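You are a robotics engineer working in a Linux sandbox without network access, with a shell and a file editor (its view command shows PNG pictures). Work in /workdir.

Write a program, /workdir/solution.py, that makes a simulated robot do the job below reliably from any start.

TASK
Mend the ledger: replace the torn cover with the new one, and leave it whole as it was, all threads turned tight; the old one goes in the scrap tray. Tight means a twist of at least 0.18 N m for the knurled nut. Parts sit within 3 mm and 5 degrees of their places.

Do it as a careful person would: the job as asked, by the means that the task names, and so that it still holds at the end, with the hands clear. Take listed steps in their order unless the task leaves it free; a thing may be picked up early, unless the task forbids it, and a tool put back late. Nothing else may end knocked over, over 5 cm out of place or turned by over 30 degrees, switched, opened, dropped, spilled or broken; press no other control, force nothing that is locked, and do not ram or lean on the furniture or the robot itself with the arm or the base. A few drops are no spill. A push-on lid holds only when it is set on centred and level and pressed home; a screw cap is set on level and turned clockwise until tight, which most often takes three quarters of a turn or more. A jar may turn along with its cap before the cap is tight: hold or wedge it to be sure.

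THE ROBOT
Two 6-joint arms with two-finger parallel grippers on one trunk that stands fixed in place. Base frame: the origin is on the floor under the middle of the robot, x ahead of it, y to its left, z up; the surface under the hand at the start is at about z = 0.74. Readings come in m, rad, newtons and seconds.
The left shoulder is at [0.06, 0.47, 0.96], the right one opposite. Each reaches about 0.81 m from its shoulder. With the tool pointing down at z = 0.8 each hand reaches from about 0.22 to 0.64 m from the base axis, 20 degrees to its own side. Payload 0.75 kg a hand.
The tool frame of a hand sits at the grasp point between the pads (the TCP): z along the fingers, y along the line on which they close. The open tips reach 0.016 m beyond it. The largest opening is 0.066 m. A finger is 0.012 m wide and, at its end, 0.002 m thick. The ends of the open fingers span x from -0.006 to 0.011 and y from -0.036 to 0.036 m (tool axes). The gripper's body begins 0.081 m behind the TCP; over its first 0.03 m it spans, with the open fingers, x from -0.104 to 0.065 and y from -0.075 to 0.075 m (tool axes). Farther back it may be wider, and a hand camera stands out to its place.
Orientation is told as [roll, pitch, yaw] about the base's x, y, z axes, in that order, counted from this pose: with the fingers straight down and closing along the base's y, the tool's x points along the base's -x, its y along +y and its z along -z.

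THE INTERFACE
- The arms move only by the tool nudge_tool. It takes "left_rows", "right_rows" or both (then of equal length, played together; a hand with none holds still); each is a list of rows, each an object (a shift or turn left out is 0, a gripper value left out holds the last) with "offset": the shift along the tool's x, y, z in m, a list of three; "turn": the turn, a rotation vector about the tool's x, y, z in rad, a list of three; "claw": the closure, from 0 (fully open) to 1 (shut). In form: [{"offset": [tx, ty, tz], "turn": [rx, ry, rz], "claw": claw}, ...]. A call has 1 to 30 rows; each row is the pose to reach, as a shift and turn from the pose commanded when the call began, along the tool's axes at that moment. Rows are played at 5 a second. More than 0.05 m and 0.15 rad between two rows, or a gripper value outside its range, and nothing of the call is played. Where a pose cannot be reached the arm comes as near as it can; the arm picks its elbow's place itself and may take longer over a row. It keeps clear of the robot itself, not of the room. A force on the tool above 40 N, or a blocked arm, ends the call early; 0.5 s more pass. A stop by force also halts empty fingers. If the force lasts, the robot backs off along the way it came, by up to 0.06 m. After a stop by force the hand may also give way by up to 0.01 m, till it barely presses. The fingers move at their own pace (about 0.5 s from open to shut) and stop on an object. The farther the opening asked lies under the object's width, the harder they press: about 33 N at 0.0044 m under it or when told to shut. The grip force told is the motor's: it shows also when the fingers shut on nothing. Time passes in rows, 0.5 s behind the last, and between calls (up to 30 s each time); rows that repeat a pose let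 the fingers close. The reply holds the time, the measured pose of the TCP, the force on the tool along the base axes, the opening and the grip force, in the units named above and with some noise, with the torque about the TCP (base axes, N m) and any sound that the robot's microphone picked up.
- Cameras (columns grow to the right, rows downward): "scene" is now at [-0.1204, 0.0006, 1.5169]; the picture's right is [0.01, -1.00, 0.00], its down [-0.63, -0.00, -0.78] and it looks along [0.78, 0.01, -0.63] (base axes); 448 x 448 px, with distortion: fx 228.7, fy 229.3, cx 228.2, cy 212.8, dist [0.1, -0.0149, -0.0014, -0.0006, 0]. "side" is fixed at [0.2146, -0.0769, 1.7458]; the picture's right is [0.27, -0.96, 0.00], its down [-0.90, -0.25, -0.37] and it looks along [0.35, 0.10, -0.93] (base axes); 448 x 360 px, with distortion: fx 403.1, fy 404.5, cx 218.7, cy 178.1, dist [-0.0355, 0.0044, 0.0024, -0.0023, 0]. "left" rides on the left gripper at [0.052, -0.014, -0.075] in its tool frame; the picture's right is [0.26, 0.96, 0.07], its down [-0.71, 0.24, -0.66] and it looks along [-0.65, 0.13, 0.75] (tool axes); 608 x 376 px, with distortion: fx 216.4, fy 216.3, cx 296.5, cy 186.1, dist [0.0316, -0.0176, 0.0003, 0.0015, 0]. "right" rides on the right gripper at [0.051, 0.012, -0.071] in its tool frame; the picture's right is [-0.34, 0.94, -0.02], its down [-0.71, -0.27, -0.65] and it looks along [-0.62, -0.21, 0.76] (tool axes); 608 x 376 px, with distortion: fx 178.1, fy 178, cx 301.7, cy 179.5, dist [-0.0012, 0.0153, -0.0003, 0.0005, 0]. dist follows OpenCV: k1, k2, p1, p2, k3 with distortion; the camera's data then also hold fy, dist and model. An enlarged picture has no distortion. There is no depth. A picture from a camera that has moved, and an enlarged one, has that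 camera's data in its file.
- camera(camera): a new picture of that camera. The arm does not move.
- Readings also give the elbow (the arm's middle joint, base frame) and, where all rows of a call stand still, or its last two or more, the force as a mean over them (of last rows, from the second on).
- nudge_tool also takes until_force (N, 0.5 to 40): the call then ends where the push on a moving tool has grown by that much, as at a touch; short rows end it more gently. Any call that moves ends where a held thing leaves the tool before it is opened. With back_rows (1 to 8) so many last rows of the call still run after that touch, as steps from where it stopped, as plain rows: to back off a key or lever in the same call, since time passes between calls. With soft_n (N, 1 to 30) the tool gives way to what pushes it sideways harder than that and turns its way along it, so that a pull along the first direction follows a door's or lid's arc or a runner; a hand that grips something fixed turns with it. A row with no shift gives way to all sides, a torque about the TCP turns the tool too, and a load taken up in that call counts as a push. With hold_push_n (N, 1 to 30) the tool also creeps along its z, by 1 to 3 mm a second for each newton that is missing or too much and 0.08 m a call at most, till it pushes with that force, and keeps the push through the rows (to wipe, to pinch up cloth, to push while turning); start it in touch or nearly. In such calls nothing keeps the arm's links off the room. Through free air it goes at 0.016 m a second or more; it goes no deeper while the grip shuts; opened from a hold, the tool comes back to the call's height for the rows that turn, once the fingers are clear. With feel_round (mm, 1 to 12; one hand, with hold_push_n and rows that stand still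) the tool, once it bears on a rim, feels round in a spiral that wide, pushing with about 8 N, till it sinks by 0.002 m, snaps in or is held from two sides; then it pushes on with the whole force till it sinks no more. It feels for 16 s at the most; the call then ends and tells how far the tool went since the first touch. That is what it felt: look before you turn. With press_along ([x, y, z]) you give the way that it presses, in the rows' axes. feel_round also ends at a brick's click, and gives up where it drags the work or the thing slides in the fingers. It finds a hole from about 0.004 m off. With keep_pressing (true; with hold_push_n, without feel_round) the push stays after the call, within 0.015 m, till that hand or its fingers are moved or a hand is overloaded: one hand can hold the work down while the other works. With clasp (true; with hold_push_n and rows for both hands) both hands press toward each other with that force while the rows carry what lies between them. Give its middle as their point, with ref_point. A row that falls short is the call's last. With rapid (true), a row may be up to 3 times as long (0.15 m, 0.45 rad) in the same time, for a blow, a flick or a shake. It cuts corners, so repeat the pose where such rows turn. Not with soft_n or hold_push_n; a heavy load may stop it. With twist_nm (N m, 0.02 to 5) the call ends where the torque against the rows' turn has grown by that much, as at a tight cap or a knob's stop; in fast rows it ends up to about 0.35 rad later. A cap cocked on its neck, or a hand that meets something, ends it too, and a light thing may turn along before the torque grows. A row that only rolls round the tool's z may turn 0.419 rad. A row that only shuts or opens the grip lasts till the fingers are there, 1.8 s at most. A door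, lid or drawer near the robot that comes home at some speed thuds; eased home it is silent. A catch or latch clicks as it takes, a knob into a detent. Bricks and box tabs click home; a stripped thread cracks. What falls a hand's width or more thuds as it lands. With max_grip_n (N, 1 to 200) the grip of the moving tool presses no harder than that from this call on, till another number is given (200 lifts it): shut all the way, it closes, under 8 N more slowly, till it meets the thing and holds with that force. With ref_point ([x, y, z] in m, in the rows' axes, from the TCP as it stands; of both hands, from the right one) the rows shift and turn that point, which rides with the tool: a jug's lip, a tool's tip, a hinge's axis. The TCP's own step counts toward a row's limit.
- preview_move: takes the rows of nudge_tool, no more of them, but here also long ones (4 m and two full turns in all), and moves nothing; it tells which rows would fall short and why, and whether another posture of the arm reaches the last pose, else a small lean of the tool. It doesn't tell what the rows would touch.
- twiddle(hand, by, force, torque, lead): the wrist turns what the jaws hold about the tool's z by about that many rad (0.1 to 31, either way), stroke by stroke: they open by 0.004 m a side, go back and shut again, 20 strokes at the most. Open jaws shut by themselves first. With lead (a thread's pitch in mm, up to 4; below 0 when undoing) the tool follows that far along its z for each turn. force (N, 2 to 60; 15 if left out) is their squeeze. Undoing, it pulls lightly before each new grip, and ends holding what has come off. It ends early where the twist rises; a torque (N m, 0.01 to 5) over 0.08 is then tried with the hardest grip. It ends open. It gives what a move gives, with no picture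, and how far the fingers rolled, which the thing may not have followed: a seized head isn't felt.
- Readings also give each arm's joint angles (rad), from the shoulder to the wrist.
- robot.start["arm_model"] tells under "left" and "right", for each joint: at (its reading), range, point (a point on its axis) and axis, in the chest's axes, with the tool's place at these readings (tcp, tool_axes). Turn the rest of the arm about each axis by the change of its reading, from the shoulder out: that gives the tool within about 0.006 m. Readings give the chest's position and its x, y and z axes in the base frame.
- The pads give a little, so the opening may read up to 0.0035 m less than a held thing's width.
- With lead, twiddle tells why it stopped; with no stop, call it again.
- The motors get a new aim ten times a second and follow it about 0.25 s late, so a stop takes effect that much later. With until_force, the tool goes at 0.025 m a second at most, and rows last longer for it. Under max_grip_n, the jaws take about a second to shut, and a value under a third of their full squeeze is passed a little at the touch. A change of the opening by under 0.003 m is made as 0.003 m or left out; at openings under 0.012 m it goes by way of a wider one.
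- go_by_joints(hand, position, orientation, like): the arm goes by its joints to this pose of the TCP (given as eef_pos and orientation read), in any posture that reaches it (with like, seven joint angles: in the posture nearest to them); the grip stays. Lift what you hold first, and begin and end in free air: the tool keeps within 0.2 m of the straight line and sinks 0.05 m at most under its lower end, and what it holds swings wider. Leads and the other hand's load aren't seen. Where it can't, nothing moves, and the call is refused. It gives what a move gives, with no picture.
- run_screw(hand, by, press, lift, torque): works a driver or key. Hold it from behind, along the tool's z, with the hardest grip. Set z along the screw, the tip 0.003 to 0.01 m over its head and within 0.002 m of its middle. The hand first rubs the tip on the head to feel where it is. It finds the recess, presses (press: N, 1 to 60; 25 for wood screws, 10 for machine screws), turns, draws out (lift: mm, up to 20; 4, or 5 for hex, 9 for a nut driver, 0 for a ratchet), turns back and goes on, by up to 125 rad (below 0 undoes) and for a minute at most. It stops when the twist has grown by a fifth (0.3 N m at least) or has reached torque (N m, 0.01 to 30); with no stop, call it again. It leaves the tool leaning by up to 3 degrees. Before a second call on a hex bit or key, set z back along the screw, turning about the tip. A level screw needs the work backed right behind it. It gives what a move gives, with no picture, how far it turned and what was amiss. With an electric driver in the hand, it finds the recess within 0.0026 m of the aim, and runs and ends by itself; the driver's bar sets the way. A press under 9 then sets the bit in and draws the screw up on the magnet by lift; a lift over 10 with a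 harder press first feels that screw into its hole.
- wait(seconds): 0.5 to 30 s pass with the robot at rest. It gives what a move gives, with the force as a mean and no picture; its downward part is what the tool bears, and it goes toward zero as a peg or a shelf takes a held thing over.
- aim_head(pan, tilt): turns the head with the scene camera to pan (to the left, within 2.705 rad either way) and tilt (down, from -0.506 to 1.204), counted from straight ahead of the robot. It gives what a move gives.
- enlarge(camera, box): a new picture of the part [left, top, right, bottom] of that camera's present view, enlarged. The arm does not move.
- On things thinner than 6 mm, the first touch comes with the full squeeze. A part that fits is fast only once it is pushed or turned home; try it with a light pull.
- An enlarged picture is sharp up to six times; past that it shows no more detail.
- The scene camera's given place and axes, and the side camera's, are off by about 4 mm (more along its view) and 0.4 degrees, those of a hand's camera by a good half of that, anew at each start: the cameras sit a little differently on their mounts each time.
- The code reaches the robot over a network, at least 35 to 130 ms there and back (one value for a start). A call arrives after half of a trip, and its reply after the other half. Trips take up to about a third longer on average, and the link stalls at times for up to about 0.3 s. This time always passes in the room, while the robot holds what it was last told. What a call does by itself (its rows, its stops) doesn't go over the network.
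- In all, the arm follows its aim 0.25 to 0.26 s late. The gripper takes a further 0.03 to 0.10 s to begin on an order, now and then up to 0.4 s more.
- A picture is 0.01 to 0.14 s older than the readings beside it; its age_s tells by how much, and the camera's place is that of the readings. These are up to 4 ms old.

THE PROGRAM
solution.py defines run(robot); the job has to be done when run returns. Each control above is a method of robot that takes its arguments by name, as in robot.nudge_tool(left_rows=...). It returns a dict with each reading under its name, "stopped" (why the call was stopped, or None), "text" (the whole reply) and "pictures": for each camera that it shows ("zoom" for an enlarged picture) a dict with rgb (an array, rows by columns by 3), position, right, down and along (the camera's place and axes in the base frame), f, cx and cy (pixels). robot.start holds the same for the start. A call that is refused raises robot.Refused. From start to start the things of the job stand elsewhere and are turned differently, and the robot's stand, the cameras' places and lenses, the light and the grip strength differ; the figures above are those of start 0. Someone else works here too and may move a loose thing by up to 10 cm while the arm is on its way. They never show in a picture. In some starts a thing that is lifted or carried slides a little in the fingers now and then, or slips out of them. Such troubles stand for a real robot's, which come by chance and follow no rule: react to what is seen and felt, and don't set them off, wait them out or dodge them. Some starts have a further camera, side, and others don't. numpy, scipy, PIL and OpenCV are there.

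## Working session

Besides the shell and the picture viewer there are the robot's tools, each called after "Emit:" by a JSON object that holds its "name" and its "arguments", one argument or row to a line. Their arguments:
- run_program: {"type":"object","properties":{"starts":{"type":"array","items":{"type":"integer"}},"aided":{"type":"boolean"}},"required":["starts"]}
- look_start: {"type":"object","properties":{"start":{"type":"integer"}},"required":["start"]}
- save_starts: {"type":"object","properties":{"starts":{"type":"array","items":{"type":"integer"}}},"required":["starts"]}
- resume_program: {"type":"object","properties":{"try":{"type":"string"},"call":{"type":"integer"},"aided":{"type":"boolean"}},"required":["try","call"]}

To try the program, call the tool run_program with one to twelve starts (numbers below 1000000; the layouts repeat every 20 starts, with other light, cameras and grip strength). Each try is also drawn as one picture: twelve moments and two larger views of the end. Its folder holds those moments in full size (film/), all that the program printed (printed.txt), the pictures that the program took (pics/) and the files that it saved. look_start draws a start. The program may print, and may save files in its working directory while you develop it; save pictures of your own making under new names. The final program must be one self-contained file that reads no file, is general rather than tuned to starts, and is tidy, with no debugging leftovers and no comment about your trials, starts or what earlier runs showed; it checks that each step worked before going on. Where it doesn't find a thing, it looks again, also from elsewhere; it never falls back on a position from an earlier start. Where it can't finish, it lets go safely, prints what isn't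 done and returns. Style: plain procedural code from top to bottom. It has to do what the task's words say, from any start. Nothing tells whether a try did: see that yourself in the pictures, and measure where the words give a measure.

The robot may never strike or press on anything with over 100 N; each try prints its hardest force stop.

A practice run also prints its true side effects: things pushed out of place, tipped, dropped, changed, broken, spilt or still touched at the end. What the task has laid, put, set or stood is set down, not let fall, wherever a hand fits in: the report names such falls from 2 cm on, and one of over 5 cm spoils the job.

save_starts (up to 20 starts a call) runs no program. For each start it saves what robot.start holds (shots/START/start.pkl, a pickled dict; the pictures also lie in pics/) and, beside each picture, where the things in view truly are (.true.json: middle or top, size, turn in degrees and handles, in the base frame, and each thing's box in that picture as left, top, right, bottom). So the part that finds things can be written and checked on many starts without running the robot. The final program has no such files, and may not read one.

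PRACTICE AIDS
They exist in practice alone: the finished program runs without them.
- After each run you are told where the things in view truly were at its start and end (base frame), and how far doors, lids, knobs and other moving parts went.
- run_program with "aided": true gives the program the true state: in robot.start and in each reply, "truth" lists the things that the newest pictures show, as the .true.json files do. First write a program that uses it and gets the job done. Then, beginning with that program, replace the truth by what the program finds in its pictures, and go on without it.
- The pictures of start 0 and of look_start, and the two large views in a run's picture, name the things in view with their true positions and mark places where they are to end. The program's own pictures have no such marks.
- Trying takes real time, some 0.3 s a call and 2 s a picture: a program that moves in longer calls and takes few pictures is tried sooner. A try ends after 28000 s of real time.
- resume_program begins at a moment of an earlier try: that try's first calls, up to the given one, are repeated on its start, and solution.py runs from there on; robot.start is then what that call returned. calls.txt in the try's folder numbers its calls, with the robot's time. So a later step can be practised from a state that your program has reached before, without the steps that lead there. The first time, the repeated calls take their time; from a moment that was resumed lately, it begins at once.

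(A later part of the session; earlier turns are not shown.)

```bash
cd /workdir/dev; cat src/g_calibrate.py src/h_handling.py src/i_room.py
```

```text
# ---------------------------------------------------------------- getting ready

book = ["ledger", "torn", "nut0", "nut1"]

# Hand poses round a thing: outward, sideways, up, and then the turns about these axes.
VANTAGES = [(-0.02, 0, 0.15, 0, 0.2, 0), (0.02, 0, 0.08, 0, 0, 1.3), (0, -0.08, 0.09, -0.35, 0, 0.4),
            (-0.04, 0, 0.07, 0, -0.3, 0), (0, 0.08, 0.09, 0.35, 0, -0.4), (0.02, 0, 0.07, 0, 0, -1.3),
            (0.02, 0, 0.11, 0, 0, -2.6), (-0.02, 0, 0.09, 0, 0.35, 0), (-0.1, 0, 0.17, 0, 0.1, 0),
            (-0.02, 0.08, 0.11, -0.3, 0.15, -0.4), (-0.02, -0.08, 0.11, 0.3, 0.15, 0.4)]


def reach_of(hand, points):
    """How far points lie from a shoulder, seen from above."""
    return norm((points - carry(pose_of(flaws[hand][:3], flaws[hand][3:6]), SHOULDER[hand]))[..., :2])


def overreach(hand, pose):
    """How far the wrist would lie beyond the arm's easy reach."""
    return norm(wrist_from_shoulder(hand, inv(pose_of(flaws[hand][:3], flaws[hand][3:6])) @ pose)) - 0.585


def within_reach(hand, pose):
    inward = -unit(wrist_from_shoulder(hand, pose) * (1, 1, 0))
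    return pose_of(1.1 * max(overreach(hand, pose), 0) * inward) @ pose


def steady_view(robot, hand):
    act(robot.wait, seconds=0.5)
    return {**snap(robot, hand), "close": True}


def calibrate(robot, hand, spot, groups):
    """Look at the things from many sides to learn how the arm's readings are off."""
    names = list(dict.fromkeys(name for members, _ in groups for name in members))
    middle = within_reach(hand, facing(hand, spot)) @ DOWN @ at(x=-0.03)
    views = []
    for x, y, z, roll, pitch, yaw in VANTAGES:
        travel(robot, hand, within_reach(hand, middle @ at(x, y, z) @ about(roll, pitch) @ about(z=yaw) @ DOWN))
        views.append(steady_view(robot, hand))
    flaws[hand] = np.zeros(len(FLAW_SPREAD))
    for shift, turn in ((0.008, 0.045), (0.002, 0.008)):
        for view in views:
            view["pose"] = camera_pose(hand, view, flaws[hand])
        seen = [sight for sight in (sightings(view, names, shift, turn) for view in views) if sight]
        if len(seen) < 7:
            return False
        misses = solve_flaws(hand, seen, groups)
    return sum(miss < 0.7 for miss in misses) >= 8


def find(robot, layout, above=(), **doubts):
    """Search the table for things, and again with the head turned if they don't show."""
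    for pan in (None, -0.3, 0.3, 0.0):
        if pan is not None:
            act(robot.aim_head, pan=pan, tilt=0.9)
            survey(robot)
        view = search(robot, layout, above, **doubts)
        if view:
            return view
    raise Trouble(f"can't find the {LABELS[next(iter(layout))]}")


def overview(robot):
    """Take the empty hands out of the scene camera's way and survey the table."""
    for hand in SHOULDER:
        if hand not in held:
            park(robot, hand)
    act(robot.aim_head, pan=0, tilt=0.9)
    survey(robot)


def ready_right(robot):
    """Find the ledger and the new cover, their size and the table's height, and calibrate the right arm."""
    place.clear()
    size.update({name: np.ones(3) for name in size})
    overview(robot)
    view = find(robot, {name: on_ledger(name) for name in book}, rise=0, stretches=[(0.04, 0.04, 0.04)])
    size["new"] = size["ledger"]
    find(robot, {"new": at()}, book, lean=0)
    both, before = book + ["new"], place["ledger"]
    groups = [(book, freedom(place["ledger"], (0.002, 0.002, 0.002), (0.01, 0.01, 0.005))),
              (["new"], freedom(place["new"], (0.003, 0.003, 0.003), (0, 0, 0.005))),
              (both, freedom(place["ledger"], stretches=[(0.012, 0.012, 0.012)]))]
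    if not calibrate(robot, "right", carry(before, (0, 0, 0.06)), groups):
        raise Trouble("the right hand's pictures don't agree with each other")
    size.update(dict.fromkeys(["post0", "post1", "tip0", "tip1"], size["ledger"]))
    table["height"] = place["new"][2, 3]
    table["home"] = on_table(place["ledger"])
    seen, _, _ = fit([view], book, freedom(place["ledger"], (0.005, 0.003, 0.007)), place)
    table["scene fix"] = place["ledger"] @ inv(seen["ledger"]) @ table["scene fix"]
    return True


def ready_left(robot):
    """Find the scrap tray and calibrate the left arm over it."""
    place.pop("tray", None)
    size["tray"] = np.ones(3)
    overview(robot)
    stretches = [(0.04, 0, 0), (0, 0.04, 0)]
    find(robot, {"tray": at()}, book + ["new"], rise=0, lean=0, stretches=stretches)
    groups = [(["tray"], freedom(place["tray"], (0.003, 0.003, 0.001), (0, 0, 0.01), np.divide(stretches, 4))),
              (book, freedom(place["ledger"], (0, 0, 0.0001)))]
    if not calibrate(robot, "left", carry(place["tray"], (0, 0, 0.07)) - (0, 0.05, 0), groups):
        raise Trouble("the left hand's pictures don't agree with each other")
    return True


def find_ledger(robot):
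    find(robot, {name: on_ledger(name) for name in book}, rise=0.001, lean=0.01)
    place.update({name: on_table(place["ledger"]) @ on_ledger(name) for name in book})


def find_tray(robot):
    known = size["tray"]
    find(robot, {"tray": at()}, book, rise=0, lean=0, stretches=[(0.01, 0, 0), (0, 0.01, 0)])
    size["tray"] = known


def find_cover(robot, name):
    """Find a loose cover, whatever it lies on; tells whether it lies flat on the table or on the tray's floor."""
    view = find(robot, {name: at(z=0.02)}, rise=0.02, lean=0.08, topmost=True)
    middle = carry(place[name], COVER_MIDDLE)
    highest = table["height"] + (0.035 if gap_to("ledger", place["ledger"], middle) > 0.02 else 0.008)
    if tilt_of(place[name]) > 0.06 or middle[2] > highest:
        return False
    place[name] = at(*shadow(middle, view["pose"][:3, 3], table["height"]) - middle[:2]) @ on_table(place[name])
    return True


# ---------------------------------------------------------------- handling

CARRY_HEIGHT = 0.105
SPINE_OPENING = 0.047
NUT_GRIP = 0.0195
NUT_OPENING = 0.044
PADS = np.array([0.0027, 0.0, 0.0])


def sees(robot, hand, names, doubt=0.004, rise=0.0005, lean=0.003, widest=1, enough=0.5):
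    """Tells whether things show near their known place in a new picture from the hand, and corrects that place."""
    middle = at(*corners_of(names).mean(0)) @ about(z=yaw_of(place[names[0]]))
    ways = freedom(middle, (doubt, doubt, rise), (lean, lean, 0.03))
    places, share = best_fit(steady_view(robot, hand), names, ways, widest)
    if share > enough:
        accept(places)
    return share > enough


def look(robot, hand, names, **doubts):
    """Check and correct the place of things from a hand, if need be from a little farther off."""
    if not sees(robot, hand, names, **doubts):
        glide(robot, hand, within_reach(hand, hand_pose(hand) @ at(0.02, 0, -0.03)))
        if not sees(robot, hand, names, **doubts):
            raise Trouble(f"the {LABELS[names[0]]} isn't where it was")


def brass_view(robot, points):
    """A close view from the right hand that shows only hues, which the glints on brass hardly change."""
    act(robot.wait, seconds=0.5)
    view = snap(robot, "right", points)
    view["tone"] += 5 - view["tone"].mean(-1, keepdims=True)
    for key in ("tone", "clear"):
        view[key] = cv2.resize(view[key], None, fx=1 / 3, fy=1 / 3, interpolation=cv2.INTER_AREA)
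    view["focal"], view["middle"] = view["focal"] / 3, (view["middle"] - 1) / 3
    return view


def see_brass(robot, name, doubt=0.003):
    """Check and correct the place of a nut or a post in the right hand's view; its height only if that is far off."""
    margins = 1.5 * doubt * block(-1, 1, -1, 1, 0, 0)
    view = brass_view(robot, np.vstack([corners_of([name]) + margin for margin in margins]))
    places, share, count = fit([view], [name], freedom(place[name], (doubt, doubt, 0.002)), place)
    if share < 0.42 or count < 2.5:
        raise Trouble(f"the {LABELS[name]} isn't where it should be")
    rise = places[name][2, 3] - place[name][2, 3]
    if name.startswith("nut"):
        place[name] = at(z=rise - np.clip(rise, -0.0025, 0.0018)) @ place[name]
    was, now = corners_of([name]).mean(0), corners_of([name], places).mean(0)
    for part in book if name in book else [name]:
        place[part] = at(*shadow(now, view["pose"][:3, 3], was[2]) - was[:2]) @ place[part]


def raised(pose, height=CARRY_HEIGHT):
    """The pose, at least this high over the table."""
    return at(z=max(table["height"] + height - pose[2, 3], 0)) @ pose


def move_over(robot, hand, pose):
    """Up, across and down to a pose."""
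    if overreach(hand, raised(pose)) > 0.013:
        raise Trouble(f"the work lies beyond the {hand} hand's reach")
    if hand in held:
        glide(robot, hand, raised(hand_pose(hand)), raised(pose), pose, pace=0.016)
        return
    withdraw(robot, hand)
    travel(robot, hand, raised(pose, 0.13))
    glide(robot, hand, pose)


def note_grip(hand, name):
    held[hand] = (name, inv(hand_pose(hand)) @ place[name])


def grip(robot, hand, name):
    """Shut the fingers on a nut or a cover's spine."""
    set_opening(robot, hand, 0)
    check_grip(hand, name)
    note_grip(hand, name)


def has_grip(hand, name):
    width = (0.0258 if name.startswith("nut") else 0.0325) * size[name][0]
    return abs(opening(hand) - width) < 0.004


def check_grip(hand, name):
    if not has_grip(hand, name):
        raise Trouble(f"the fingers don't have the {LABELS[name]}")


def let_go(robot, hand, width):
    held.pop(hand, None)
    set_opening(robot, hand, width)


def holding_at(hand, pose):
    """The hand's pose that gives what it holds this pose."""
    return pose @ inv(held[hand][1])


def nut_over(spot, hand="right"):
    """The hand's pose that brings the underside of the nut in it to a spot."""
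    return facing(hand, spot) @ at(*-held[hand][1][:3, 3])


def touch_down(robot, hand, pose):
    """Lower the hand to a pose and on, till what it holds bears on something."""
    glide(robot, hand, at(z=0.006) @ pose, pace=0.008)
    for depth in np.arange(0.003, 0.016, 0.003):
        goal = at(z=-depth) @ pose
        creep(robot, hand, goal)
        if miss_of(hand, goal)[2] < -0.0022:
            follow(robot, hand, [])
            return
    raise Trouble(f"nothing bears the {LABELS[held[hand][0]]}")


def circle_down(robot, seat, first, last, radius, twist=0.0):
    """Sink from one height over a seat to another in widening circles, so that a hole finds its post."""
    turns = [at(share * radius * np.cos(k), share * radius * np.sin(k), first + share * (last - first))
             @ seat @ about(z=twist * np.sin(0.6 * k)) for k, share in enumerate(np.linspace(0.15, 1, 22))]
    creep(robot, "right", *turns, at(z=last - 0.0005) @ seat, pace=0.004)


def roll_path(spot, angle, pace):
    """The right arm's joints as the last one turns to an angle and the wrist keeps the nut's axis at a spot."""
    pivot = held["right"][1][:3, 3] if "right" in held else PADS
    joints, start = joints_for("right", read_pose("right")), hand_pose("right")
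    effect = leverage("right", joints)[:3, [1, 3, 4]]
    drift = spot - carry(start, pivot)
    drift[2] *= abs(drift[2]) > 0.0015
    turn, path = angle - joints[5], []
    for share in np.linspace(0, 1, int(abs(turn) / pace) + 2)[1:]:
        orbit = carry(start @ about(z=share * turn), pivot) - carry(start, pivot)
        shoulder, swing, pitch = np.linalg.solve(effect, share * drift - orbit)
        path.append(joints + (0, shoulder, 0, swing, pitch, share * turn))
    return path


def spin(robot, spot, angle, **options):
    return follow(robot, "right", roll_path(spot, angle, 0.36), rapid=True, **options)


# ---------------------------------------------------------------- room on the table

FINGER_ROOM = 0.062


def footprint(name, pose):
    """Points spread over a thing's underside."""
    corners = SHAPES[name][0][0] * size[name]
    xs, ys, _ = np.linspace(corners.min(0), corners.max(0), 2 + int(np.ptp(corners) / 0.022)).T
    return carry(pose, [(x, y, 0) for x in xs for y in ys])


def gap_to(name, pose, points):
    """How far points lie from a thing's footprint; below zero inside it."""
    corners = SHAPES[name][0][0][:, :2] * size[name][:2]
    local = (points[..., :2] - pose[:2, 3]) @ level(pose)[:2, :2]
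    beyond = np.maximum(corners.min(0) - local, local - corners.max(0))
    return norm(np.maximum(beyond, 0)) + np.minimum(beyond.max(-1), 0)


def height_under(points, names):
    """The height of the topmost of these things, or of the table, under each point."""
    heights = np.full(len(points), table["height"])
    for name in names:
        local = carry(inv(place[name]), points) / size[name]
        for corners, _, _ in SHAPES[name]:
            inside = ((local > corners.min(0)) & (local < corners.max(0)))[:, :2].all(1)
            heights = np.maximum(heights, inside * carry(place[name], corners * size[name])[:, 2].max())
    return heights


def map_room():
    """Map how far each spot is from the table's edge and from foreign things, and from the bulky ones alone."""
    known = np.zeros(MAP_SHAPE, np.uint8)
    for _, ring, _, _ in outlines(place, table["view"]["pose"][:3, 3]):
        paint(known, ring, 1)
    free = cv2.morphologyEx(table["bare"] | cv2.dilate(known, np.ones((9, 9))), cv2.MORPH_CLOSE, np.ones((5, 5)))
    rows, columns = np.indices(MAP_SHAPE)
    inner = np.flatnonzero(table["top"].any(0))[40:-40]
    front = np.polyval(np.polyfit(inner, table["top"].argmax(0)[inner], 1), columns)
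    before = np.uint8((np.cumsum(table["top"], 0) < 4) & (rows < front + 10))
    _, patches, stats, _ = cv2.connectedComponentsWithStats(1 - (free | before))
    bulky = (patches > 0) & (stats[patches, cv2.CC_STAT_AREA] > 150)
    for key, clear in (("room", free & table["top"]), ("headroom", ~bulky)):
        inside, outside = (cv2.distanceTransform(np.uint8(clear == side), cv2.DIST_L2, 5) for side in (1, 0))
        table[key] = CELL * (inside - outside)


def mapped(key, points):
    cells = np.clip(np.rint((points[..., :2] - MAP_CORNER) / CELL), 0, np.subtract(MAP_SHAPE, 1)).astype(int)
    return table[key][cells[..., 0], cells[..., 1]]


def on_table(pose):
    return at(z=table["height"] - pose[2, 3]) @ level(pose)


def free_pose(name, others, reaches):
    """The nearest pose at which a thing lies on the table, at given gaps from the others and within given reaches."""
    middle = footprint(name, at()).mean(0)
    handles = [(x * size[name][0] * (name == "ledger"), 0, 0) for x in POST_X]
    steps = 0.03 * np.sinh(np.linspace(-3, 3, 51))
    shifts = np.stack(np.meshgrid(steps, steps, 0), -1).reshape(-1, 1, 3)
    found = []
    for yaw in np.linspace(-0.42, 0.42, 13):
        pose = on_table(place[name]) @ at(*middle) @ about(z=yaw) @ at(*-middle)
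        body, grips = footprint(name, pose) + shifts, carry(pose, handles) + shifts
        room = mapped("room", body.mean(1, keepdims=True))
        margins = [room - 0.06 - middle[1] * (name != "ledger") / 2, 10 * (room - 0.04),
                   mapped("headroom", body) - 0.01, mapped("headroom", grips) - 0.1]
        for hand, reach in reaches.items():
            margins += [reach - reach_of(hand, grips), reach_of(hand, grips) - 0.25]
        for other, there, gap in others:
            margins += [gap_to(other, there, body) - gap, gap_to(other, there, grips) - FINGER_ROOM - 0.006]
        lack = np.maximum(-np.transpose([margin.min(1) for margin in margins]), 0)
        cost = 30 * norm(lack) + np.hypot(norm(shifts[:, 0]), 0.1 * yaw)
        found.append((cost.min(), at(*shifts[cost.argmin(), 0]) @ pose))
    return min(found, key=lambda entry: entry[0])[1]


def neighbours(name):
    return [(other, place[other], 0.05 if other.startswith("nut") else 0.025) for other in place if other != name]


def spare_spot(hand, name):
    return free_pose(name, neighbours(name), {hand: 0.525})


def set_down(robot, hand, pose, height):
    """Set what a hand holds on a surface at some height, with the hand straight over or under this pose."""
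    name, in_hand = held[hand]
    pose = at(z=height - corners_of([name], {name: pose @ in_hand})[:, 2].min()) @ pose
    move_over(robot, hand, at(z=0.02) @ pose)
    touch_down(robot, hand, pose)
    let_go(robot, hand, NUT_OPENING)


def lay_aside(robot, hand):
    """Set what a hand holds down on the nearest free spot."""
    name = held[hand][0]
    spot = spare_spot(hand, name)
    pose = nut_over(spot[:3, 3], hand) if name.startswith("nut") else holding_at(hand, spot)
    set_down(robot, hand, pose, spot[2, 3])
```

```bash
cd /workdir/dev; cat src/j_nuts.py src/jj_fallen.py
```

```text
# ---------------------------------------------------------------- the nuts

STROKE = 2.85
LEAD = 0.001
TIGHT = 0.2
FIRM = 0.32
TIP = {"nut0": "tip0", "nut1": "tip1"}
undone = {"nut0": 0, "nut1": 0}


def note_off(name):
    """Count a nut as a loose thing, and its post's tip as part of the ledger."""
    if name in book:
        book[book.index(name)] = TIP[name]
        place[TIP[name]] = place["ledger"] @ on_ledger(name)


def note_on(name):
    book[book.index(TIP[name])] = name
    del place[TIP[name]]


def grip_spot(name):
    return place[name][:3, 3] + NUT_GRIP * UP


def reach_nut(robot, name):
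    """Bring the open fingers down round a nut."""
    set_opening(robot, "right", NUT_OPENING)
    move_over(robot, "right", facing("right", grip_spot(name) + 0.035 * UP))
    if name in book:
        look(robot, "right", book, enough=0.4)
    see_brass(robot, name, 0.004)
    pose = facing("right", grip_spot(name))
    glide(robot, "right", at(z=0.02) @ pose, at(z=0.003) @ pose, pace=0.008)
    settle(robot, "right", pose @ at(*-PADS), 0.0008)


def wind_up(robot, name, angle):
    """Turn the open fingers round a nut to an angle, and centre them on it."""
    if tilt_of(hand_pose("right") @ DOWN) > 0.08:
        reach_nut(robot, name)
    spin(robot, grip_spot(name), angle, width=NUT_OPENING, max_grip_n=200)
    see_brass(robot, name)
    now = hand_pose("right")
    settle(robot, "right", at(*grip_spot(name) - carry(now, PADS)) @ now, 0.0013)


def thread_left(name):
    return place[name][2, 3] - (place["ledger"] @ on_ledger(name))[2, 3]


def advance(name, angle):
    """Reckon with a nut's way along its thread as it is turned on by an angle."""
    left = thread_left(name)
    place[name] = at(z=np.clip(-LEAD * angle / (2 * np.pi), -left, THREAD_START - left)) @ place[name]


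def stroke(robot, name, way, anchor, **options):
    """Give a nut most of a turn, on (1) or off (-1), leaning toward the anchor so that the ledger doesn't wander."""
    wind_up(robot, name, -way * STROKE)
    advance(name, 2 * way * STROKE)
    pull = np.clip(0.3 * (anchor - grip_spot(name)), -0.001, 0.001) * (1, 1, 0)
    stopped = spin(robot, grip_spot(name) + pull, way * STROKE, width=0, **options)
    check_grip("right", name)
    return stopped


def is_fast(robot, name):
    """Try the gripped nut with a light pull, and ease off again if its thread holds it."""
    low = hand_pose("right")
    for _ in range(2):
        creep(robot, "right", at(z=0.008) @ low)
    check_grip("right", name)
    if miss_of("right", low)[2] < -0.0045:
        return False
    creep(robot, "right", low)
    return True


def unscrew(robot, name):
    """Undo a nut and lift it off its post."""
    reach_nut(robot, name)
    anchor = grip_spot(name)
    for _ in range(12):
        stroke(robot, name, -1, anchor)
        undone[name] += 1
        if undone[name] >= 8:
            see_brass(robot, name, 0.002)
            note_grip("right", name)
            if not is_fast(robot, name):
                note_off(name)
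                glide(robot, "right", raised(hand_pose("right")), pace=0.008)
                spin(robot, place[name][:3, 3], 0)
                return
            del held["right"]
    raise Trouble(f"the {LABELS[name]} doesn't come off")


def take_nut_off(robot, name):
    """Undo a nut and lay it on the table, out of the way."""
    take_stock(robot)
    if draw_near(robot, name) or name in in_doubt and not recover_nut(robot, name):
        return False
    if name not in book:
        return True
    unscrew(robot, name)
    lay_aside(robot, "right")
    return False


def set_nut_on(robot, name):
    """Fetch a nut, gauge its height on the spine, set it over the plain tip of its post and start it."""
    post = TIP[name]
    outlook = 0.058 * UP + 0.007 * unit((place[post][:3, 3] - SHOULDER["right"]) * (1, 1, 0))
    reach_nut(robot, name)
    grip(robot, "right", name)
    for _ in range(5):
        move_over(robot, "right", nut_over(place[post][:3, 3] + outlook))
        see_brass(robot, post, 0.004)
        beside = place[post][:3, 3] - 0.4 * on_ledger(post)[0, 3] * place["ledger"][:3, 0]
        glide(robot, "right", nut_over(beside + 0.02 * UP))
        touch_down(robot, "right", nut_over(beside))
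        place[name] = at(*place[name][:2, 3], beside[2])
        note_grip("right", name)
        glide(robot, "right", nut_over(beside + 0.02 * UP), nut_over(place[post][:3, 3] + outlook), pace=0.01)
        see_brass(robot, name, 0.002)
        note_grip("right", name)
        see_brass(robot, post)
        seat = nut_over(place[post][:3, 3] + THREAD_START * UP)
        glide(robot, "right", at(z=0.03) @ seat, at(z=0.01) @ seat, pace=0.008)
        settle(robot, "right", at(z=0.008) @ seat)
        circle_down(robot, seat, 0.0045, 0.0015, 0.003)
        creep(robot, "right", at(z=-0.002) @ hand_pose("right"))
        if miss_of("right", seat)[2] > -0.003:
            follow(robot, "right", roll_path(place[name][:3, 3], 2.0, 0.12), push=-2 * UP)
            if is_fast(robot, name):
                let_go(robot, "right", NUT_OPENING)
                place[name] = place[post] @ at(z=THREAD_START)
                note_on(name)
                return
    raise Trouble(f"the {LABELS[name]} doesn't go on its post")


def twist_after(robot, path):
    follow(robot, "right", path)
    return readings["right_moment"][2]


def tighten(robot, name):
    """One stroke in short steps with the hardest grip; tells whether the twist, less the wrist's drag, got tight."""
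    wind_up(robot, name, -STROKE)
    drags = [twist_after(robot, [joints]) for joints in roll_path(grip_spot(name), 0.25 - STROKE, 0.06)]
    set_opening(robot, "right", 0)
    path, twists = roll_path(carry(hand_pose("right"), PADS), STROKE, 0.06), []
    while path:
        count = 3 if len(twists) > 2 and max(twists[-3:]) < 0.1 else 1
        twists.append(twist_after(robot, path[:count]) - np.mean(drags))
        check_grip("right", name)
        advance(name, 0.06 * count)
        del path[:count]
        if np.clip(np.subtract(twists[-8:], TIGHT), 0, 0.1).sum() > 0.15:
            if np.mean(twists[-2:]) < FIRM:
                follow(robot, "right", path[:2])
            let_go(robot, "right", NUT_OPENING)
            return True
        if twists[-1] < 0.08:
            drags.append(readings["right_moment"][2])
    return False


def put_nut_on(robot, name):
    """Spin a nut most of the way on with a light grip, and tighten it."""
    take_stock(robot)
    if draw_near(robot, name) or name in in_doubt and not recover_nut(robot, name):
        return False
    if name not in book:
        set_nut_on(robot, name)
        reach_nut(robot, name)
        anchor = grip_spot(name)
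        for _ in range(4):
            if stroke(robot, name, 1, anchor, twist_nm=0.14, max_grip_n=14):
                break
    reach_nut(robot, name)
    for _ in range(8):
        if tighten(robot, name):
            see_brass(robot, name)
            if thread_left(name) > 0.002:
                raise Trouble(f"the {LABELS[name]} binds before it is down")
            return True
    raise Trouble(f"the {LABELS[name]} doesn't get tight")


# ---------------------------------------------------------------- a nut that may have fallen

# Points on the outside of the open fingers, the gripper's body and its camera, in the tool's frame.
HAND_HULL = np.vstack([block(-0.008, 0.013, -0.027, 0.027, 0.012, 0),
                       block(-0.013, 0.018, -0.045, 0.045, -0.005, -0.02),
                       block(-0.016, 0.021, -0.062, 0.062, -0.03, -0.04),
                       block(-0.11, -0.09, -0.04, 0.04, -0.075, -0.1),
                       block(-0.11, -0.08, -0.013, 0.013, -0.075, -0.1),
                       block(0.04, 0.08, -0.025, 0.04, -0.05, -0.09)])
LEANS = 0.13 * np.arange(-5, 6)
TALL = 0.178
YELLOW = np.float32([0.1, 0.9, -1])
in_doubt = set()
failed_stances = []
ruled_out = []


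def brass_flux(view, point):
    """A patch of a view round a point, whose sum over a figure tells how much of its outline has brass inside."""
    yellow = cv2.GaussianBlur(view["tone"] @ YELLOW, (0, 0), 2)
    slopes = np.array(np.gradient(yellow))
    down, across = slopes * view["clear"] / (np.hypot(*slopes) + 0.015)
    return cv2.getRectSubPix(-np.gradient(down)[0] - np.gradient(across)[1], (361, 361), pixels(view, point).tolist())


def match_figure(view, flux, corners, point):
    """How well the figure of some corners matches near its expected place, and the sight line on which it does."""
    ring = cv2.convexHull(np.int32(16 * (pixels(view, corners) - pixels(view, point) + 100)))
    figure = cv2.fillConvexPoly(np.zeros((201, 201), np.float32), ring, 1, shift=4)
    _, best, _, spot = cv2.minMaxLoc(cv2.matchTemplate(flux, figure, cv2.TM_CCORR))
    sight = (pixels(view, point) + spot - 80 - view["middle"]) / view["focal"]
    return 16 * best / cv2.arcLength(ring, True), unit(view["pose"][:3, :3] @ (*sight, 1))


def hole_contrast(views, pose):
    """How much darker than all round it the middle of a nut's underside would be in this pose, where that shows."""
    spots = np.array([(x, y, 0) for x in np.linspace(-0.002, 0.002, 9) for y in np.linspace(-0.002, 0.002, 9)])
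    contrasts = []
    for view in views:
        if unit(pose[:3, 3] - view["pose"][:3, 3]) @ pose[:3, 2] > 0.17:
            inner, outer = (sample(view["tone"][..., 1], pixels(view, carry(pose, spots[:, None] + drum(radius, 0, 0))))
                            for radius in (0.0018, 0.0055))
            contrasts.append((np.percentile(outer, 10, axis=1) - np.median(inner, 1)).max())
    return np.median(contrasts) if contrasts else 0.12


def nut_pose(views, name, middle):
    """The pose, however turned, at which a nut's outline shows best in all views, and how well."""
    fluxes = [brass_flux(view, middle) for view in views]
    found = []
    for k, tilt in enumerate(np.arccos(np.linspace(1, -1, 300))):
        turn = about(z=2.4 * k) @ about(y=tilt)
        corners = corners_of([name], {name: at(*middle) @ turn @ at(*-NUT_MIDDLE)})
        scores, sights = zip(*(match_figure(view, flux, corners, middle) for view, flux in zip(views, fluxes)))
        found.append((np.mean(scores) + 0.04 * (np.sin(tilt) < 0.01), turn, scores, sights))
    score, turn, scores, sights = max(found, key=lambda entry: entry[0])
    weights = np.interp(scores, (0.25, 0.5), (0.001, 1))
    flats = [weight * (np.eye(3) - np.outer(sight, sight)) for weight, sight in zip(weights, sights)]
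    middle = np.linalg.solve(sum(flats), sum(flat @ view["pose"][:3, 3] for flat, view in zip(flats, views)))
    sides = [at(*middle) @ turn @ about(x=flip) @ at(*-NUT_MIDDLE) for flip in (0, np.pi)]
    return max(sides, key=lambda side: hole_contrast(views, side)), score


def is_solid(view, pose):
    """Tells whether a nut's figure is filled with brass, as it isn't on gilt lettering."""
    inside = carry(pose, np.array([drum(radius, 0.002, 0.011) for radius in (0.005, 0.008, 0.011)]))
    return np.percentile(sample(view["tone"], pixels(view, inside)) @ YELLOW, 25) > 0.2


def intrusion(name, pose, margin):
    """How far the hand in this pose would reach into the known things, or over foreign ones that may be tall."""
    hull = carry(pose, HAND_HULL)
    known = height_under(hull, set(place) - {name}) - hull[:, 2]
    foreign = margin - mapped("headroom", hull[hull[:, 2] < table["height"] + TALL])
    return np.maximum(np.r_[known, 0.1 * foreign], 0).sum()


def viewpoint(hand, middle, bearing, height):
    """A hand's pose, within reach, from which its camera looks at a point from one side."""
    spot = within_reach(hand, raised(facing(hand, middle), height) @ about(z=bearing) @ at(x=0.09))[:3, 3]
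    return at(*spot) @ about(z=np.arctan2(*(middle - spot)[1::-1])) @ DOWN


def brass_spots(colours):
    """The nut-sized spots on a map that are yellower than what is round them, and by how much."""
    yellow = cv2.blur(colours @ np.float32([0, 1.2, -1]), (5, 5))
    around = [np.roll(yellow, step, (0, 1)) for step in np.rint(drum(8, 0, 0)[::4, :2]).astype(int)]
    excess = yellow - np.maximum(np.sort(around, 0)[-3], 0)
    peaks = np.argwhere((excess == cv2.dilate(excess, np.ones((7, 7)))) & (excess > 0.25) & (table["top"] > 0))
    return [(np.r_[MAP_CORNER + CELL * cell, table["height"]], excess[tuple(cell)]) for cell in peaks]


def nut_spots(name, view, colours):
    """Where the map of a view may show a loose nut, on the table or on what lies there, and how likely that is."""
    eye = view["pose"][:3, 3]
    other = carry(place["nut1" if name == "nut0" else "nut0"], NUT_MIDDLE)
    heights = table["height"] + np.linspace(0.06, 0, 61)
    found = []
    for point, excess in brass_spots(colours):
        line = np.array([(*shadow(point, eye, height + NUT_TOP / 2), height) for height in heights])
        spot = line[np.argmax(height_under(line, ["ledger", "torn", "new"]) >= heights)]
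        misses = sum(norm((spot - old)[:2]) < 0.02 for old in ruled_out)
        reach = min(reach_of(hand, spot) for hand in SHOULDER)
        if norm(shadow(point, eye, other[2]) - other[:2]) > 0.018 and misses < 2 and reach < 0.72:
            found.append((np.log(excess) - 3 * norm(spot - place[name][:3, 3]) - 0.5 * misses, *spot))
    return found


def map_from_hand(robot, bearing):
    """A view from high beside the ledger, which shows what lies behind it, and its map against the bare table."""
    move_over(robot, "right", viewpoint("right", carry(place["ledger"], COVER_MIDDLE) + (0.08, 0, 0), bearing, 0.25))
    view = steady_view(robot, "right")
    cells = np.stack(np.indices(MAP_SHAPE), -1) * CELL + MAP_CORNER
    spots = pixels(view, np.dstack([cells, np.full(MAP_SHAPE, table["height"])]))
    colours, clear = sample(view["tone"], spots), sample(view["clear"], spots) > 0.99
    return view, (colours - np.median(colours[clear & (table["bare"] > 0)], 0)) * clear[..., None]


def find_nut(robot, name):
    """Find a loose nut on the surveyed table; if it doesn't show plainly there, look from the right hand too."""
    found = nut_spots(name, table["view"], table["map"])
    if not found or max(found)[0] < -1.1:
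        for bearing in (-1.6, 1.6):
            found += nut_spots(name, *map_from_hand(robot, bearing))
    if not found:
        raise Trouble(f"can't find the {LABELS[name]}")
    place[name] = at(*max(found)[1:])


def inspect_nut(robot, hand, name):
    """Look at a nut from three free sides, or else from high up, and tell its pose, or None if it isn't there."""
    middle, views = carry(place[name], NUT_MIDDLE), []
    set_opening(robot, hand, FULL_OPENING)
    poses = [viewpoint(hand, middle, bearing, CARRY_HEIGHT) for bearing in np.linspace(-1.6, 1.6, 9)]
    poses = [pose for pose in poses if not intrusion(name, pose, 0.022)]
    if len(poses) < 3:
        poses = [viewpoint(hand, middle, bearing, TALL + 0.04) for bearing in (-1, 0, 1)]
    for pose in (poses[0], poses[len(poses) // 2], poses[-1]):
        move_over(robot, hand, pose)
        act(robot.wait, seconds=0.5)
        views.append(snap(robot, hand, middle + drum(0.04, 0, 0)))
    rough, _ = nut_pose(views, name, middle)
    if norm(rough[:3, 3] - middle) > 0.04:
        return None
    pose, score = nut_pose(views, name, carry(rough, NUT_MIDDLE))
    return pose if score > 0.42 and any(is_solid(view, pose) for view in views) else None


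def best_stance(hand, name, middle, leans, cost):
    """The hand's pose round a nut's middle, turned any way and at one of the leans, that has room and costs least."""
    found = []
    for roll in np.linspace(-2.8, 2.8, 57):
        for lean in leans:
            pose = facing(hand, middle) @ about(z=roll) @ about(y=lean) @ at(*-PADS) @ at(z=-0.012)
            lack = intrusion(name, pose, 0.01) + max(overreach(hand, raised(pose, 0.14)), 0)
            _, _, elbow, swing, wrist, _ = joints_for(hand, pose)
            awkward = 0.3 * (wrist < 0.3 or abs(swing) > 2.2) + 10 * max(elbow - 2.48, 0)
            failures = sum(np.linalg.norm((pose - old) * (1, 1, 1, 20)) < 0.45 for old in failed_stances)
            found.append((100 * lack + awkward + failures + 0.02 * abs(roll) + cost(pose), pose))
    return min(found, key=lambda entry: entry[0])[1]


def relay_spot(name):
    """Where the left hand lays a nut for the right: on the table or on the cover, whichever takes less leaning."""
    beside = free_pose(name, neighbours(name), {"left": 0.56, "right": 0.645})[:3, 3]
    corners = carry(place["ledger"] @ on_ledger("new"), [(x, 0.11, 0.004) for x in (-0.075, 0.075)])
    on_cover = corners[reach_of("left", corners).argmin()]
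    return on_cover if reach_of("left", on_cover) < reach_of("right", beside) - 0.01 else beside


def turn_nut_up(robot, hand, name):
    """Grip a nut across its rim and set it on a free spot, turned so far toward upright that it tips on."""
    axis = place[name][:3, 2]
    pose = best_stance(hand, name, carry(place[name], NUT_MIDDLE), LEANS[LEANS >= 0],
                       lambda pose: 5 * abs(pose[:3, 1] @ axis) + tilt_of(DOWN @ inv(pose) @ place[name]))
    failed_stances.append(pose)
    set_opening(robot, hand, NUT_OPENING)
    travel(robot, hand, within_reach(hand, raised(pose, TALL + 0.02)))
    move_over(robot, hand, at(z=0.04) @ pose)
    glide(robot, hand, at(z=0.02) @ pose, at(z=0.003) @ pose, pace=0.008)
    if miss_of(hand, pose)[2] < -0.012:
        raise Trouble(f"the hand can't get down to the {LABELS[name]}")
    settle(robot, hand, pose)
    grip(robot, hand, name)
    failed_stances.clear()
    glide(robot, hand, raised(pose, 0.14), pace=0.008)
    spot = spare_spot(hand, name)[:3, 3] if hand == "right" else relay_spot(name)
    pose = best_stance(hand, name, spot + 0.012 * UP, LEANS, lambda pose: tilt_of(pose @ held[hand][1]))
    travel(robot, hand, raised(pose, 0.14))
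    set_down(robot, hand, pose, spot[2])


def lies_handy(name):
    """Tells whether the right hand can come straight down round a loose nut, or no spot would be better."""
    spot = place[name][:3, 3]
    gap = min(gap_to(other, pose, spot) for other, pose, _ in neighbours(name))
    headroom = mapped("headroom", carry(facing("right", spot), HAND_HULL)).min()
    roomy = gap > 0.033 and headroom > 0.01 and reach_of("right", spot) < NUT_REACH + 0.012
    return roomy or norm((spare_spot("right", name) - place[name])[:2, 3]) < 0.015


def hand_for(spot):
    """The right hand, unless the left is nearer to a spot that is far from it, or fairly far and behind the ledger."""
    limit = 0.6 if 0 < gap_to("ledger", place["ledger"], spot) < 0.035 else 0.675
    return "left" if reach_of("right", spot) > max(reach_of("left", spot), limit) else "right"


def recover_nut(robot, name):
    """Tells whether a nut sits on its post or stands upright on the open table; if not, works toward that."""
    hand = hand_for(place[name][:3, 3])
    pose = inspect_nut(robot, hand, name)
    note_off(name)
    if pose is None:
        ruled_out.append(place[name][:3, 3])
        return False
    ruled_out.clear()
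    upright, spot = tilt_of(pose) < 0.25, pose[:3, 3]
    place[name] = at(*spot) if upright else pose
    if upright and TIP[name] in book and norm((spot - place[TIP[name]][:3, 3])[:2]) < 0.008:
        note_on(name)
    elif not upright or not lies_handy(name):
        turn_nut_up(robot, hand, name)
        return False
    in_doubt.discard(name)
    return True
```

```bash
cd /workdir/dev; cat src/k_covers.py src/l_job.py
```

```text
# ---------------------------------------------------------------- the covers

PITCHES = (0.0, 0.15, 0.3, 0.5)
END_GRASP = (0.06, 0.5)
LOOSE = {"doubt": 0.007, "rise": 0.007, "lean": 0.03, "widest": 3}
NUT_REACH = 0.555


def spine_grasp(hand, cover, back, pitch):
    """A hand's pose across a cover's spine, shifted and leaning back toward the end nearer to its shoulder."""
    turn = np.pi * (cover[:2, 0] @ (cover[:2, 3] - SHOULDER[hand][:2]) < 0)
    height = 0.005 + 0.016 * np.cos(pitch) + 0.009 * np.sin(pitch)
    return cover @ about(z=turn) @ at(-back, 0, height) @ about(y=-pitch) @ DOWN


def least_pitch(hand, name, *poses):
    """The least lean at which a hand reaches the middle of a cover's spine in all these poses."""
    for pitch in PITCHES:
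        if all(overreach(hand, raised(spine_grasp(hand, pose, 0, pitch))) < 0 for pose in poses):
            return pitch
    raise Trouble(f"the {LABELS[name]} is out of reach")


def easy_grasp(name):
    """The right hand's plainest grasp on a loose cover that is in reach and has room beside the ledger, or None."""
    grasps = [(back, pitch) for back in (0.0, 0.025, -0.025) for pitch in PITCHES]
    for grasp in sorted(grasps, key=lambda grasp: abs(grasp[0]) + 0.2 * grasp[1]):
        pose = spine_grasp("right", place[name], *grasp)
        if gap_to("ledger", place["ledger"], pose[:3, 3]) > FINGER_ROOM and overreach("right", raised(pose)) < 0:
            return grasp
    return None


def take_cover(robot, hand, name, back, pitch, **doubts):
    set_opening(robot, hand, SPINE_OPENING)
    move_over(robot, hand, spine_grasp(hand, place[name], back, pitch) @ at(z=-0.07))
    look(robot, hand, book if name in book else [name], **doubts)
    pose = spine_grasp(hand, place[name], back, pitch)
    seen = place[name]
    glide(robot, hand, pose @ at(z=-0.03), pose @ at(z=-0.002), pace=0.008)
    settle(robot, hand, pose, 0.0015)
    grip(robot, hand, name)
    held[hand] = (name, inv(hand_pose(hand)) @ seen)


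def see_cover_held(robot, hand):
    """See how a cover lies in the fingers."""
    name, view = held[hand][0], steady_view(robot, hand)
    ways = freedom(hand_pose(hand) @ at(z=0.01), (0.003, 0.001, 0.002), (0.02, 0.04, 0.02))
    places, share = best_fit(view, [name], ways, 3)
    if share < 0.48:
        raise Trouble(f"the {LABELS[name]} has shifted in the fingers")
    accept(places)
    note_grip(hand, name)


def tipped(pose, angle):
    """The pose of a cover or of the ledger with its spine raised about the free edge."""
    width = 0.144 * size["ledger"][1]
    return pose @ at(y=width) @ about(x=-angle) @ at(y=-width)


def shift_ledger(robot, goal):
    """Drag the ledger to a pose by its cover's spine, which is eased off the table if both nuts hold it."""
    cover, ease = book[1], 0.06 * (book[2:] == ["nut0", "nut1"])
    take_cover(robot, "right", cover, 0, least_pitch("right", "ledger", place[cover], goal @ on_ledger(cover)))
    first, last, down = (holding_at("right", pose @ on_ledger(cover)) for pose in
                         (tipped(on_table(place["ledger"]), ease), tipped(goal, ease), tipped(goal, ease / 6)))
    del held["right"]
    glide(robot, "right", first, pace=0.003, push=100 * ease * UP)
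    glide(robot, "right", last, pace=0.004, push=100 * ease * UP + 2 * unit(last[:3, 3] - first[:3, 3]))
    glide(robot, "right", down, pace=0.003)
    let_go(robot, "right", SPINE_OPENING)


def draw_near(robot, nut):
    """Drag the ledger back if a nut's post has got beyond the right hand's reach; tells whether it had."""
    if reach_of("right", (place["ledger"] @ on_ledger(nut))[:3, 3]) < NUT_REACH + 0.012:
        return False
    others = [(name, pose, 0.005) for name, pose in place.items() if name not in book]
    shift_ledger(robot, free_pose("ledger", others, {"right": NUT_REACH - 0.013}))
    return True


def slide_new_cover(robot, grasp, kept_free):
    """Tip the new cover, so that what lies on it slides off, and draw it along the table to a free place."""
    goal = free_pose("new", neighbours("new") + [("ledger", pose, 0.025) for pose in kept_free], {"right": 0.54})
    take_cover(robot, "right", "new", *grasp)
    start = on_table(place["new"])
    path = [tipped(start, 0.2), tipped(between(start, goal, 0.3), 0.34), tipped(goal, 0.34), tipped(goal, 0.07)]
    glide(robot, "right", *(holding_at("right", at(z=-0.003) @ pose) for pose in path), pace=0.008)
    touch_down(robot, "right", holding_at("right", goal))
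    let_go(robot, "right", SPINE_OPENING)


def make_room(robot):
    """Get the new cover clear of the ledger, and both within the right hand's reach."""
    take_stock(robot)
    map_room()
    tray = ("tray", place["tray"], 0.005)
    far = max(reach_of("right", place[nut][:3, 3]) for nut in book[2:]) > NUT_REACH
    goal = free_pose("ledger", [tray], {"right": NUT_REACH - 0.013}) if far else place["ledger"]
    body = footprint("new", place["new"])
    gaps = [gap_to("ledger", pose, body).min() for pose in (place["ledger"], goal)]
    grasp = easy_grasp("new")
    if grasp is None:
        fingers = ("tip0", place["new"], FINGER_ROOM + 0.002)
        shift_ledger(robot, free_pose("ledger", [tray, fingers], {"right": 0.65}))
    elif min(gaps) < 0.003 or grasp != (0, 0):
        beyond = [place["ledger"] @ at(x, 0.16) for x in (-0.2, 0, 0.2) if gaps[0] < 0]
        slide_new_cover(robot, grasp, [goal] + beyond)
    elif far:
        shift_ledger(robot, goal)
    else:
        return True
    return False


def lift_cover(robot, hand):
    """Lift the cover in a hand straight up and level it; if it catches on something, lay it back."""
    name, low = held[hand][0], hand_pose(hand)
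    lying = place[name]
    glide(robot, hand, at(z=0.04) @ low, pace=0.005)
    see_cover_held(robot, hand)
    if tilt_of(inv(lying) @ place[name]) > 0.12:
        glide(robot, hand, at(z=0.003) @ low, pace=0.005)
        let_go(robot, hand, SPINE_OPENING)
        raise Trouble(f"the {LABELS[name]} catches on something")
    glide(robot, hand, holding_at(hand, at(z=0.085) @ on_table(place[name])), pace=0.008)
    see_cover_held(robot, hand)


def fetch_torn_cover(robot):
    """Take the loose torn cover: by its middle if it may hang on a post, else near an end."""
    posts = np.array([place[post][:3, 3] for post in book[1:]])
    if gap_to("torn", place["torn"], posts).min() < 0.015:
        hand, grasp = "right", (0, least_pitch("right", "torn", place["torn"]))
    elif overreach("right", raised(spine_grasp("right", place["torn"], *END_GRASP))) < 0:
        hand, grasp = "right", END_GRASP
    else:
        hand, grasp = "left", (0.04, least_pitch("left", "torn", place["torn"]))
    take_cover(robot, hand, "torn", *grasp, **LOOSE)
    lift_cover(robot, hand)


def change_grasp(robot):
    """Lay the torn cover on the pages, clear of the posts, and take it near an end, which leaves the other free."""
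    pose = holding_at("right", place["ledger"] @ on_ledger("torn") @ at(y=0.052))
    glide(robot, "right", at(z=0.05) @ pose, at(z=0.02) @ pose, pace=0.01)
    touch_down(robot, "right", pose)
    let_go(robot, "right", SPINE_OPENING)
    take_cover(robot, "right", "torn", *END_GRASP, rise=0.001, lean=0.01)
    lift_cover(robot, "right")


def hand_over(robot):
    """Pass the torn cover from the right hand to the left."""
    if abs(inv(held["right"][1])[0, 3]) < 0.045:
        change_grasp(robot)
    way = np.sign(-held["right"][1][0, 0])
    meeting = at(0.48, 0, table["height"] + 0.09) @ about(z=way * np.pi / 2)
    move_over(robot, "right", holding_at("right", meeting))
    see_cover_held(robot, "right")
    take_cover(robot, "left", "torn", 0.075, 0.5, rise=0.004, lean=0.02)
    let_go(robot, "right", SPINE_OPENING)
    glide(robot, "right", hand_pose("right") @ at(z=-0.07))
    park(robot, "right")


def lay_in_tray(robot):
    """Lay the torn cover from the left hand on the tray's floor, with room for a finger beside the spine."""
    in_doubt.add("torn")
    see_cover_held(robot, "left")
    tray = place["tray"]
    turn = about(z=np.pi * (held["left"][1][0, 0] * tray[:3, 0] @ (tray[:3, 3] - SHOULDER["left"]) > 0))
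    spare = 0.218 * size["tray"][1] - 0.16 * size["torn"][1]
    inside = turn @ at(0, np.clip(0.036 - spare / 2, 0, spare / 2 - 0.007) - 0.064 * size["torn"][1], 0.004)
    move_over(robot, "left", holding_at("left", tray @ inside @ at(0.03, 0.11, 0.08)))
    if not sees(robot, "left", ["tray"]):
        survey(robot)
        find_tray(robot)
    see_cover_held(robot, "left")
    pose = holding_at("left", place["tray"] @ inside)
    glide(robot, "left", at(z=0.075) @ pose, at(z=0.045) @ pose, pace=0.012)
    touch_down(robot, "left", pose)
    let_go(robot, "left", opening("left") + 0.007)
    in_doubt.discard("torn")


def scrap_torn_cover(robot):
    """Lift the torn cover off the posts by its middle, where it can't cock on them, and lay it in the tray."""
    if "torn" in book:
        take_stock(robot)
        take_cover(robot, "right", "torn", 0, least_pitch("right", "torn", place["torn"]))
        book[:] = ["ledger", "post0", "post1"]
        place.update(post0=place.pop("tip0"), post1=place.pop("tip1"))
        lift_cover(robot, "right")
    else:
        overview(robot)
        find_tray(robot)
    if not held:
        leeway = 0.04 if find_cover(robot, "torn") else 0.003
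        if "torn" not in in_doubt and gap_to("tray", place["tray"], footprint("torn", place["torn"])).max() < leeway:
            return True
        in_doubt.discard("torn")
        fetch_torn_cover(robot)
    if "right" in held:
        hand_over(robot)
    lay_in_tray(robot)
    return False


def see_post(robot, post):
    move_over(robot, "right", within_reach("right", facing("right", place[post][:3, 3] + 0.06 * UP)))
    see_brass(robot, post, 0.005)
    return place[post][:3, 3]


def lower_new_cover(robot):
    """Lower the new cover over the two posts."""
    set_opening(robot, "right", FULL_OPENING)
    first, last = (see_post(robot, post) for post in ("post0", "post1"))
    bed = at(*(first + last) / 2 - SPINE_TOP * size["new"][0] * UP) @ about(z=np.arctan2(*(last - first)[1::-1]))
    place.update(ledger=bed @ inv(on_ledger("new")), post0=at(*first))
    take_cover(robot, "right", "new", 0, least_pitch("right", "new", place["new"], bed))
    for _ in range(4):
        move_over(robot, "right", holding_at("right", bed @ at(-0.04, 0.038, 0.045)))
        before = place["post0"][:3, 3]
        see_cover_held(robot, "right")
        see_brass(robot, "post0")
        bed = at(*place["post0"][:3, 3] - before) @ bed
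        seat = holding_at("right", bed)
        glide(robot, "right", at(z=0.04) @ seat, at(z=0.033) @ seat, pace=0.008)
        settle(robot, "right", at(z=0.031) @ seat)
        circle_down(robot, seat, 0.027, 0.0225, 0.003, 0.012)
        creep(robot, "right", at(z=-0.008) @ hand_pose("right"))
        if miss_of("right", seat)[2] > -0.018:
            break
    else:
        raise Trouble("the new cover doesn't go over the posts")
    touch_down(robot, "right", at(*-miss_of("right", seat)[:2]) @ seat)
    if miss_of("right", seat)[2] < -0.003:
        see_cover_held(robot, "right")
        if place["new"][2, 3] - bed[2, 3] > 0.003:
            raise Trouble("the new cover sticks on the posts")
    let_go(robot, "right", SPINE_OPENING)


def fit_new_cover(robot):
    """Put the new cover on the ledger; if it lies on something, lay it on the table first."""
    overview(robot)
    if not find_cover(robot, "new"):
        take_cover(robot, "right", "new", 0, least_pitch("right", "new", place["new"]), **LOOSE)
        lift_cover(robot, "right")
        lay_aside(robot, "right")
        return False
    find_ledger(robot)
    lower_new_cover(robot)
    book[:] = ["ledger", "new", "tip0", "tip1"]
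    del place["post0"], place["post1"]
    place.update({name: on_table(place["new"]) @ on_ledger(name) for name in book})
    return True


# ---------------------------------------------------------------- the job

def take_stock(robot):
    """See afresh where the ledger, the tray and the parts that wait on the table are."""
    overview(robot)
    find_ledger(robot)
    find_tray(robot)
    if "new" not in book:
        find(robot, {"new": at()}, book, rise=0.001, lean=0)
        if gap_to("ledger", place["ledger"], footprint("new", place["new"])).min() < -0.004:
            place.update({name: tipped(place["ledger"], 0.024) @ on_ledger(name) for name in book})
    for name in ("nut0", "nut1"):
        if name not in book:
            find_nut(robot, name)
            if not lies_handy(name):
                in_doubt.add(name)


def put_ledger_back(robot):
    """Return the ledger to where it lay, if the work has taken it away from there."""
    take_stock(robot)
    off = inv(table["home"] @ at(*COVER_MIDDLE)) @ place["ledger"] @ at(*COVER_MIDDLE)
    if norm(off[:2, 3]) < 0.025 and abs(yaw_of(off)) < 0.25:
        return True
    shift_ledger(robot, table["home"])
    return False


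# Each step looks first, acts if need be, and tells whether its part of the job is done.
# Both nuts press on one stack, so tightening one eases the other: they get a second round.
STEPS = [("finding the ledger and the new cover", ready_right), ("finding the scrap tray", ready_left),
         ("making room", make_room),
         ("taking the first nut off", take_nut_off, "nut0"), ("taking the second nut off", take_nut_off, "nut1"),
         ("scrapping the torn cover", scrap_torn_cover), ("fitting the new cover", fit_new_cover),
         ("screwing the first nut tight", put_nut_on, "nut0"), ("screwing the second nut tight", put_nut_on, "nut1"),
         ("retightening the first nut", put_nut_on, "nut0"), ("retightening the second nut", put_nut_on, "nut1"),
         ("putting the ledger back in its place", put_ledger_back)]


def regain(robot, keep=None):
    """After a mishap, lay down what is still held, except for one thing, and draw the empty hands back."""
    for hand in SHOULDER:
        if hand in held and has_grip(hand, held[hand][0]):
            withdraw(robot, hand)
            travel(robot, hand, hand_pose(hand))
            if held[hand][0] == keep:
                continue
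            lay_aside(robot, hand)
        let_go(robot, hand, SPINE_OPENING)
        if hand_pose(hand)[2, 3] < table["height"] + 0.15:
            glide(robot, hand, hand_pose(hand) @ at(z=-0.04), pace=0.01)
    return True


def attempt(robot, step, *arguments):
    try:
        return step(robot, *arguments)
    except (Trouble, robot.Refused, ValueError, cv2.error) as trouble:
        print(f"Setback: {trouble}")
        return None


def see_through(robot, step, *arguments):
    """Repeat a step till it is done; give up after many tries, or once the hands have met something three times."""
    knocks.clear()
    for _ in range(16):
        done = attempt(robot, step, *arguments)
        if done is None:
            in_doubt.update(arguments)
            if not attempt(robot, regain, "torn"):
                attempt(robot, regain, "torn")
        if done or len(knocks) >= 3:
            break
    return done


def run(robot):
    readings.update(robot.start)
    command.update({hand: read_pose(hand) for hand in SHOULDER})
    for number, (_, *step) in enumerate(STEPS):
        if not see_through(robot, *step):
            print("Not done: " + ", ".join(label for label, *_ in STEPS[number:]))
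            break
    attempt(robot, regain)
    held.clear()
    attempt(robot, regain)
    for hand in SHOULDER:
        attempt(robot, park, hand)
```

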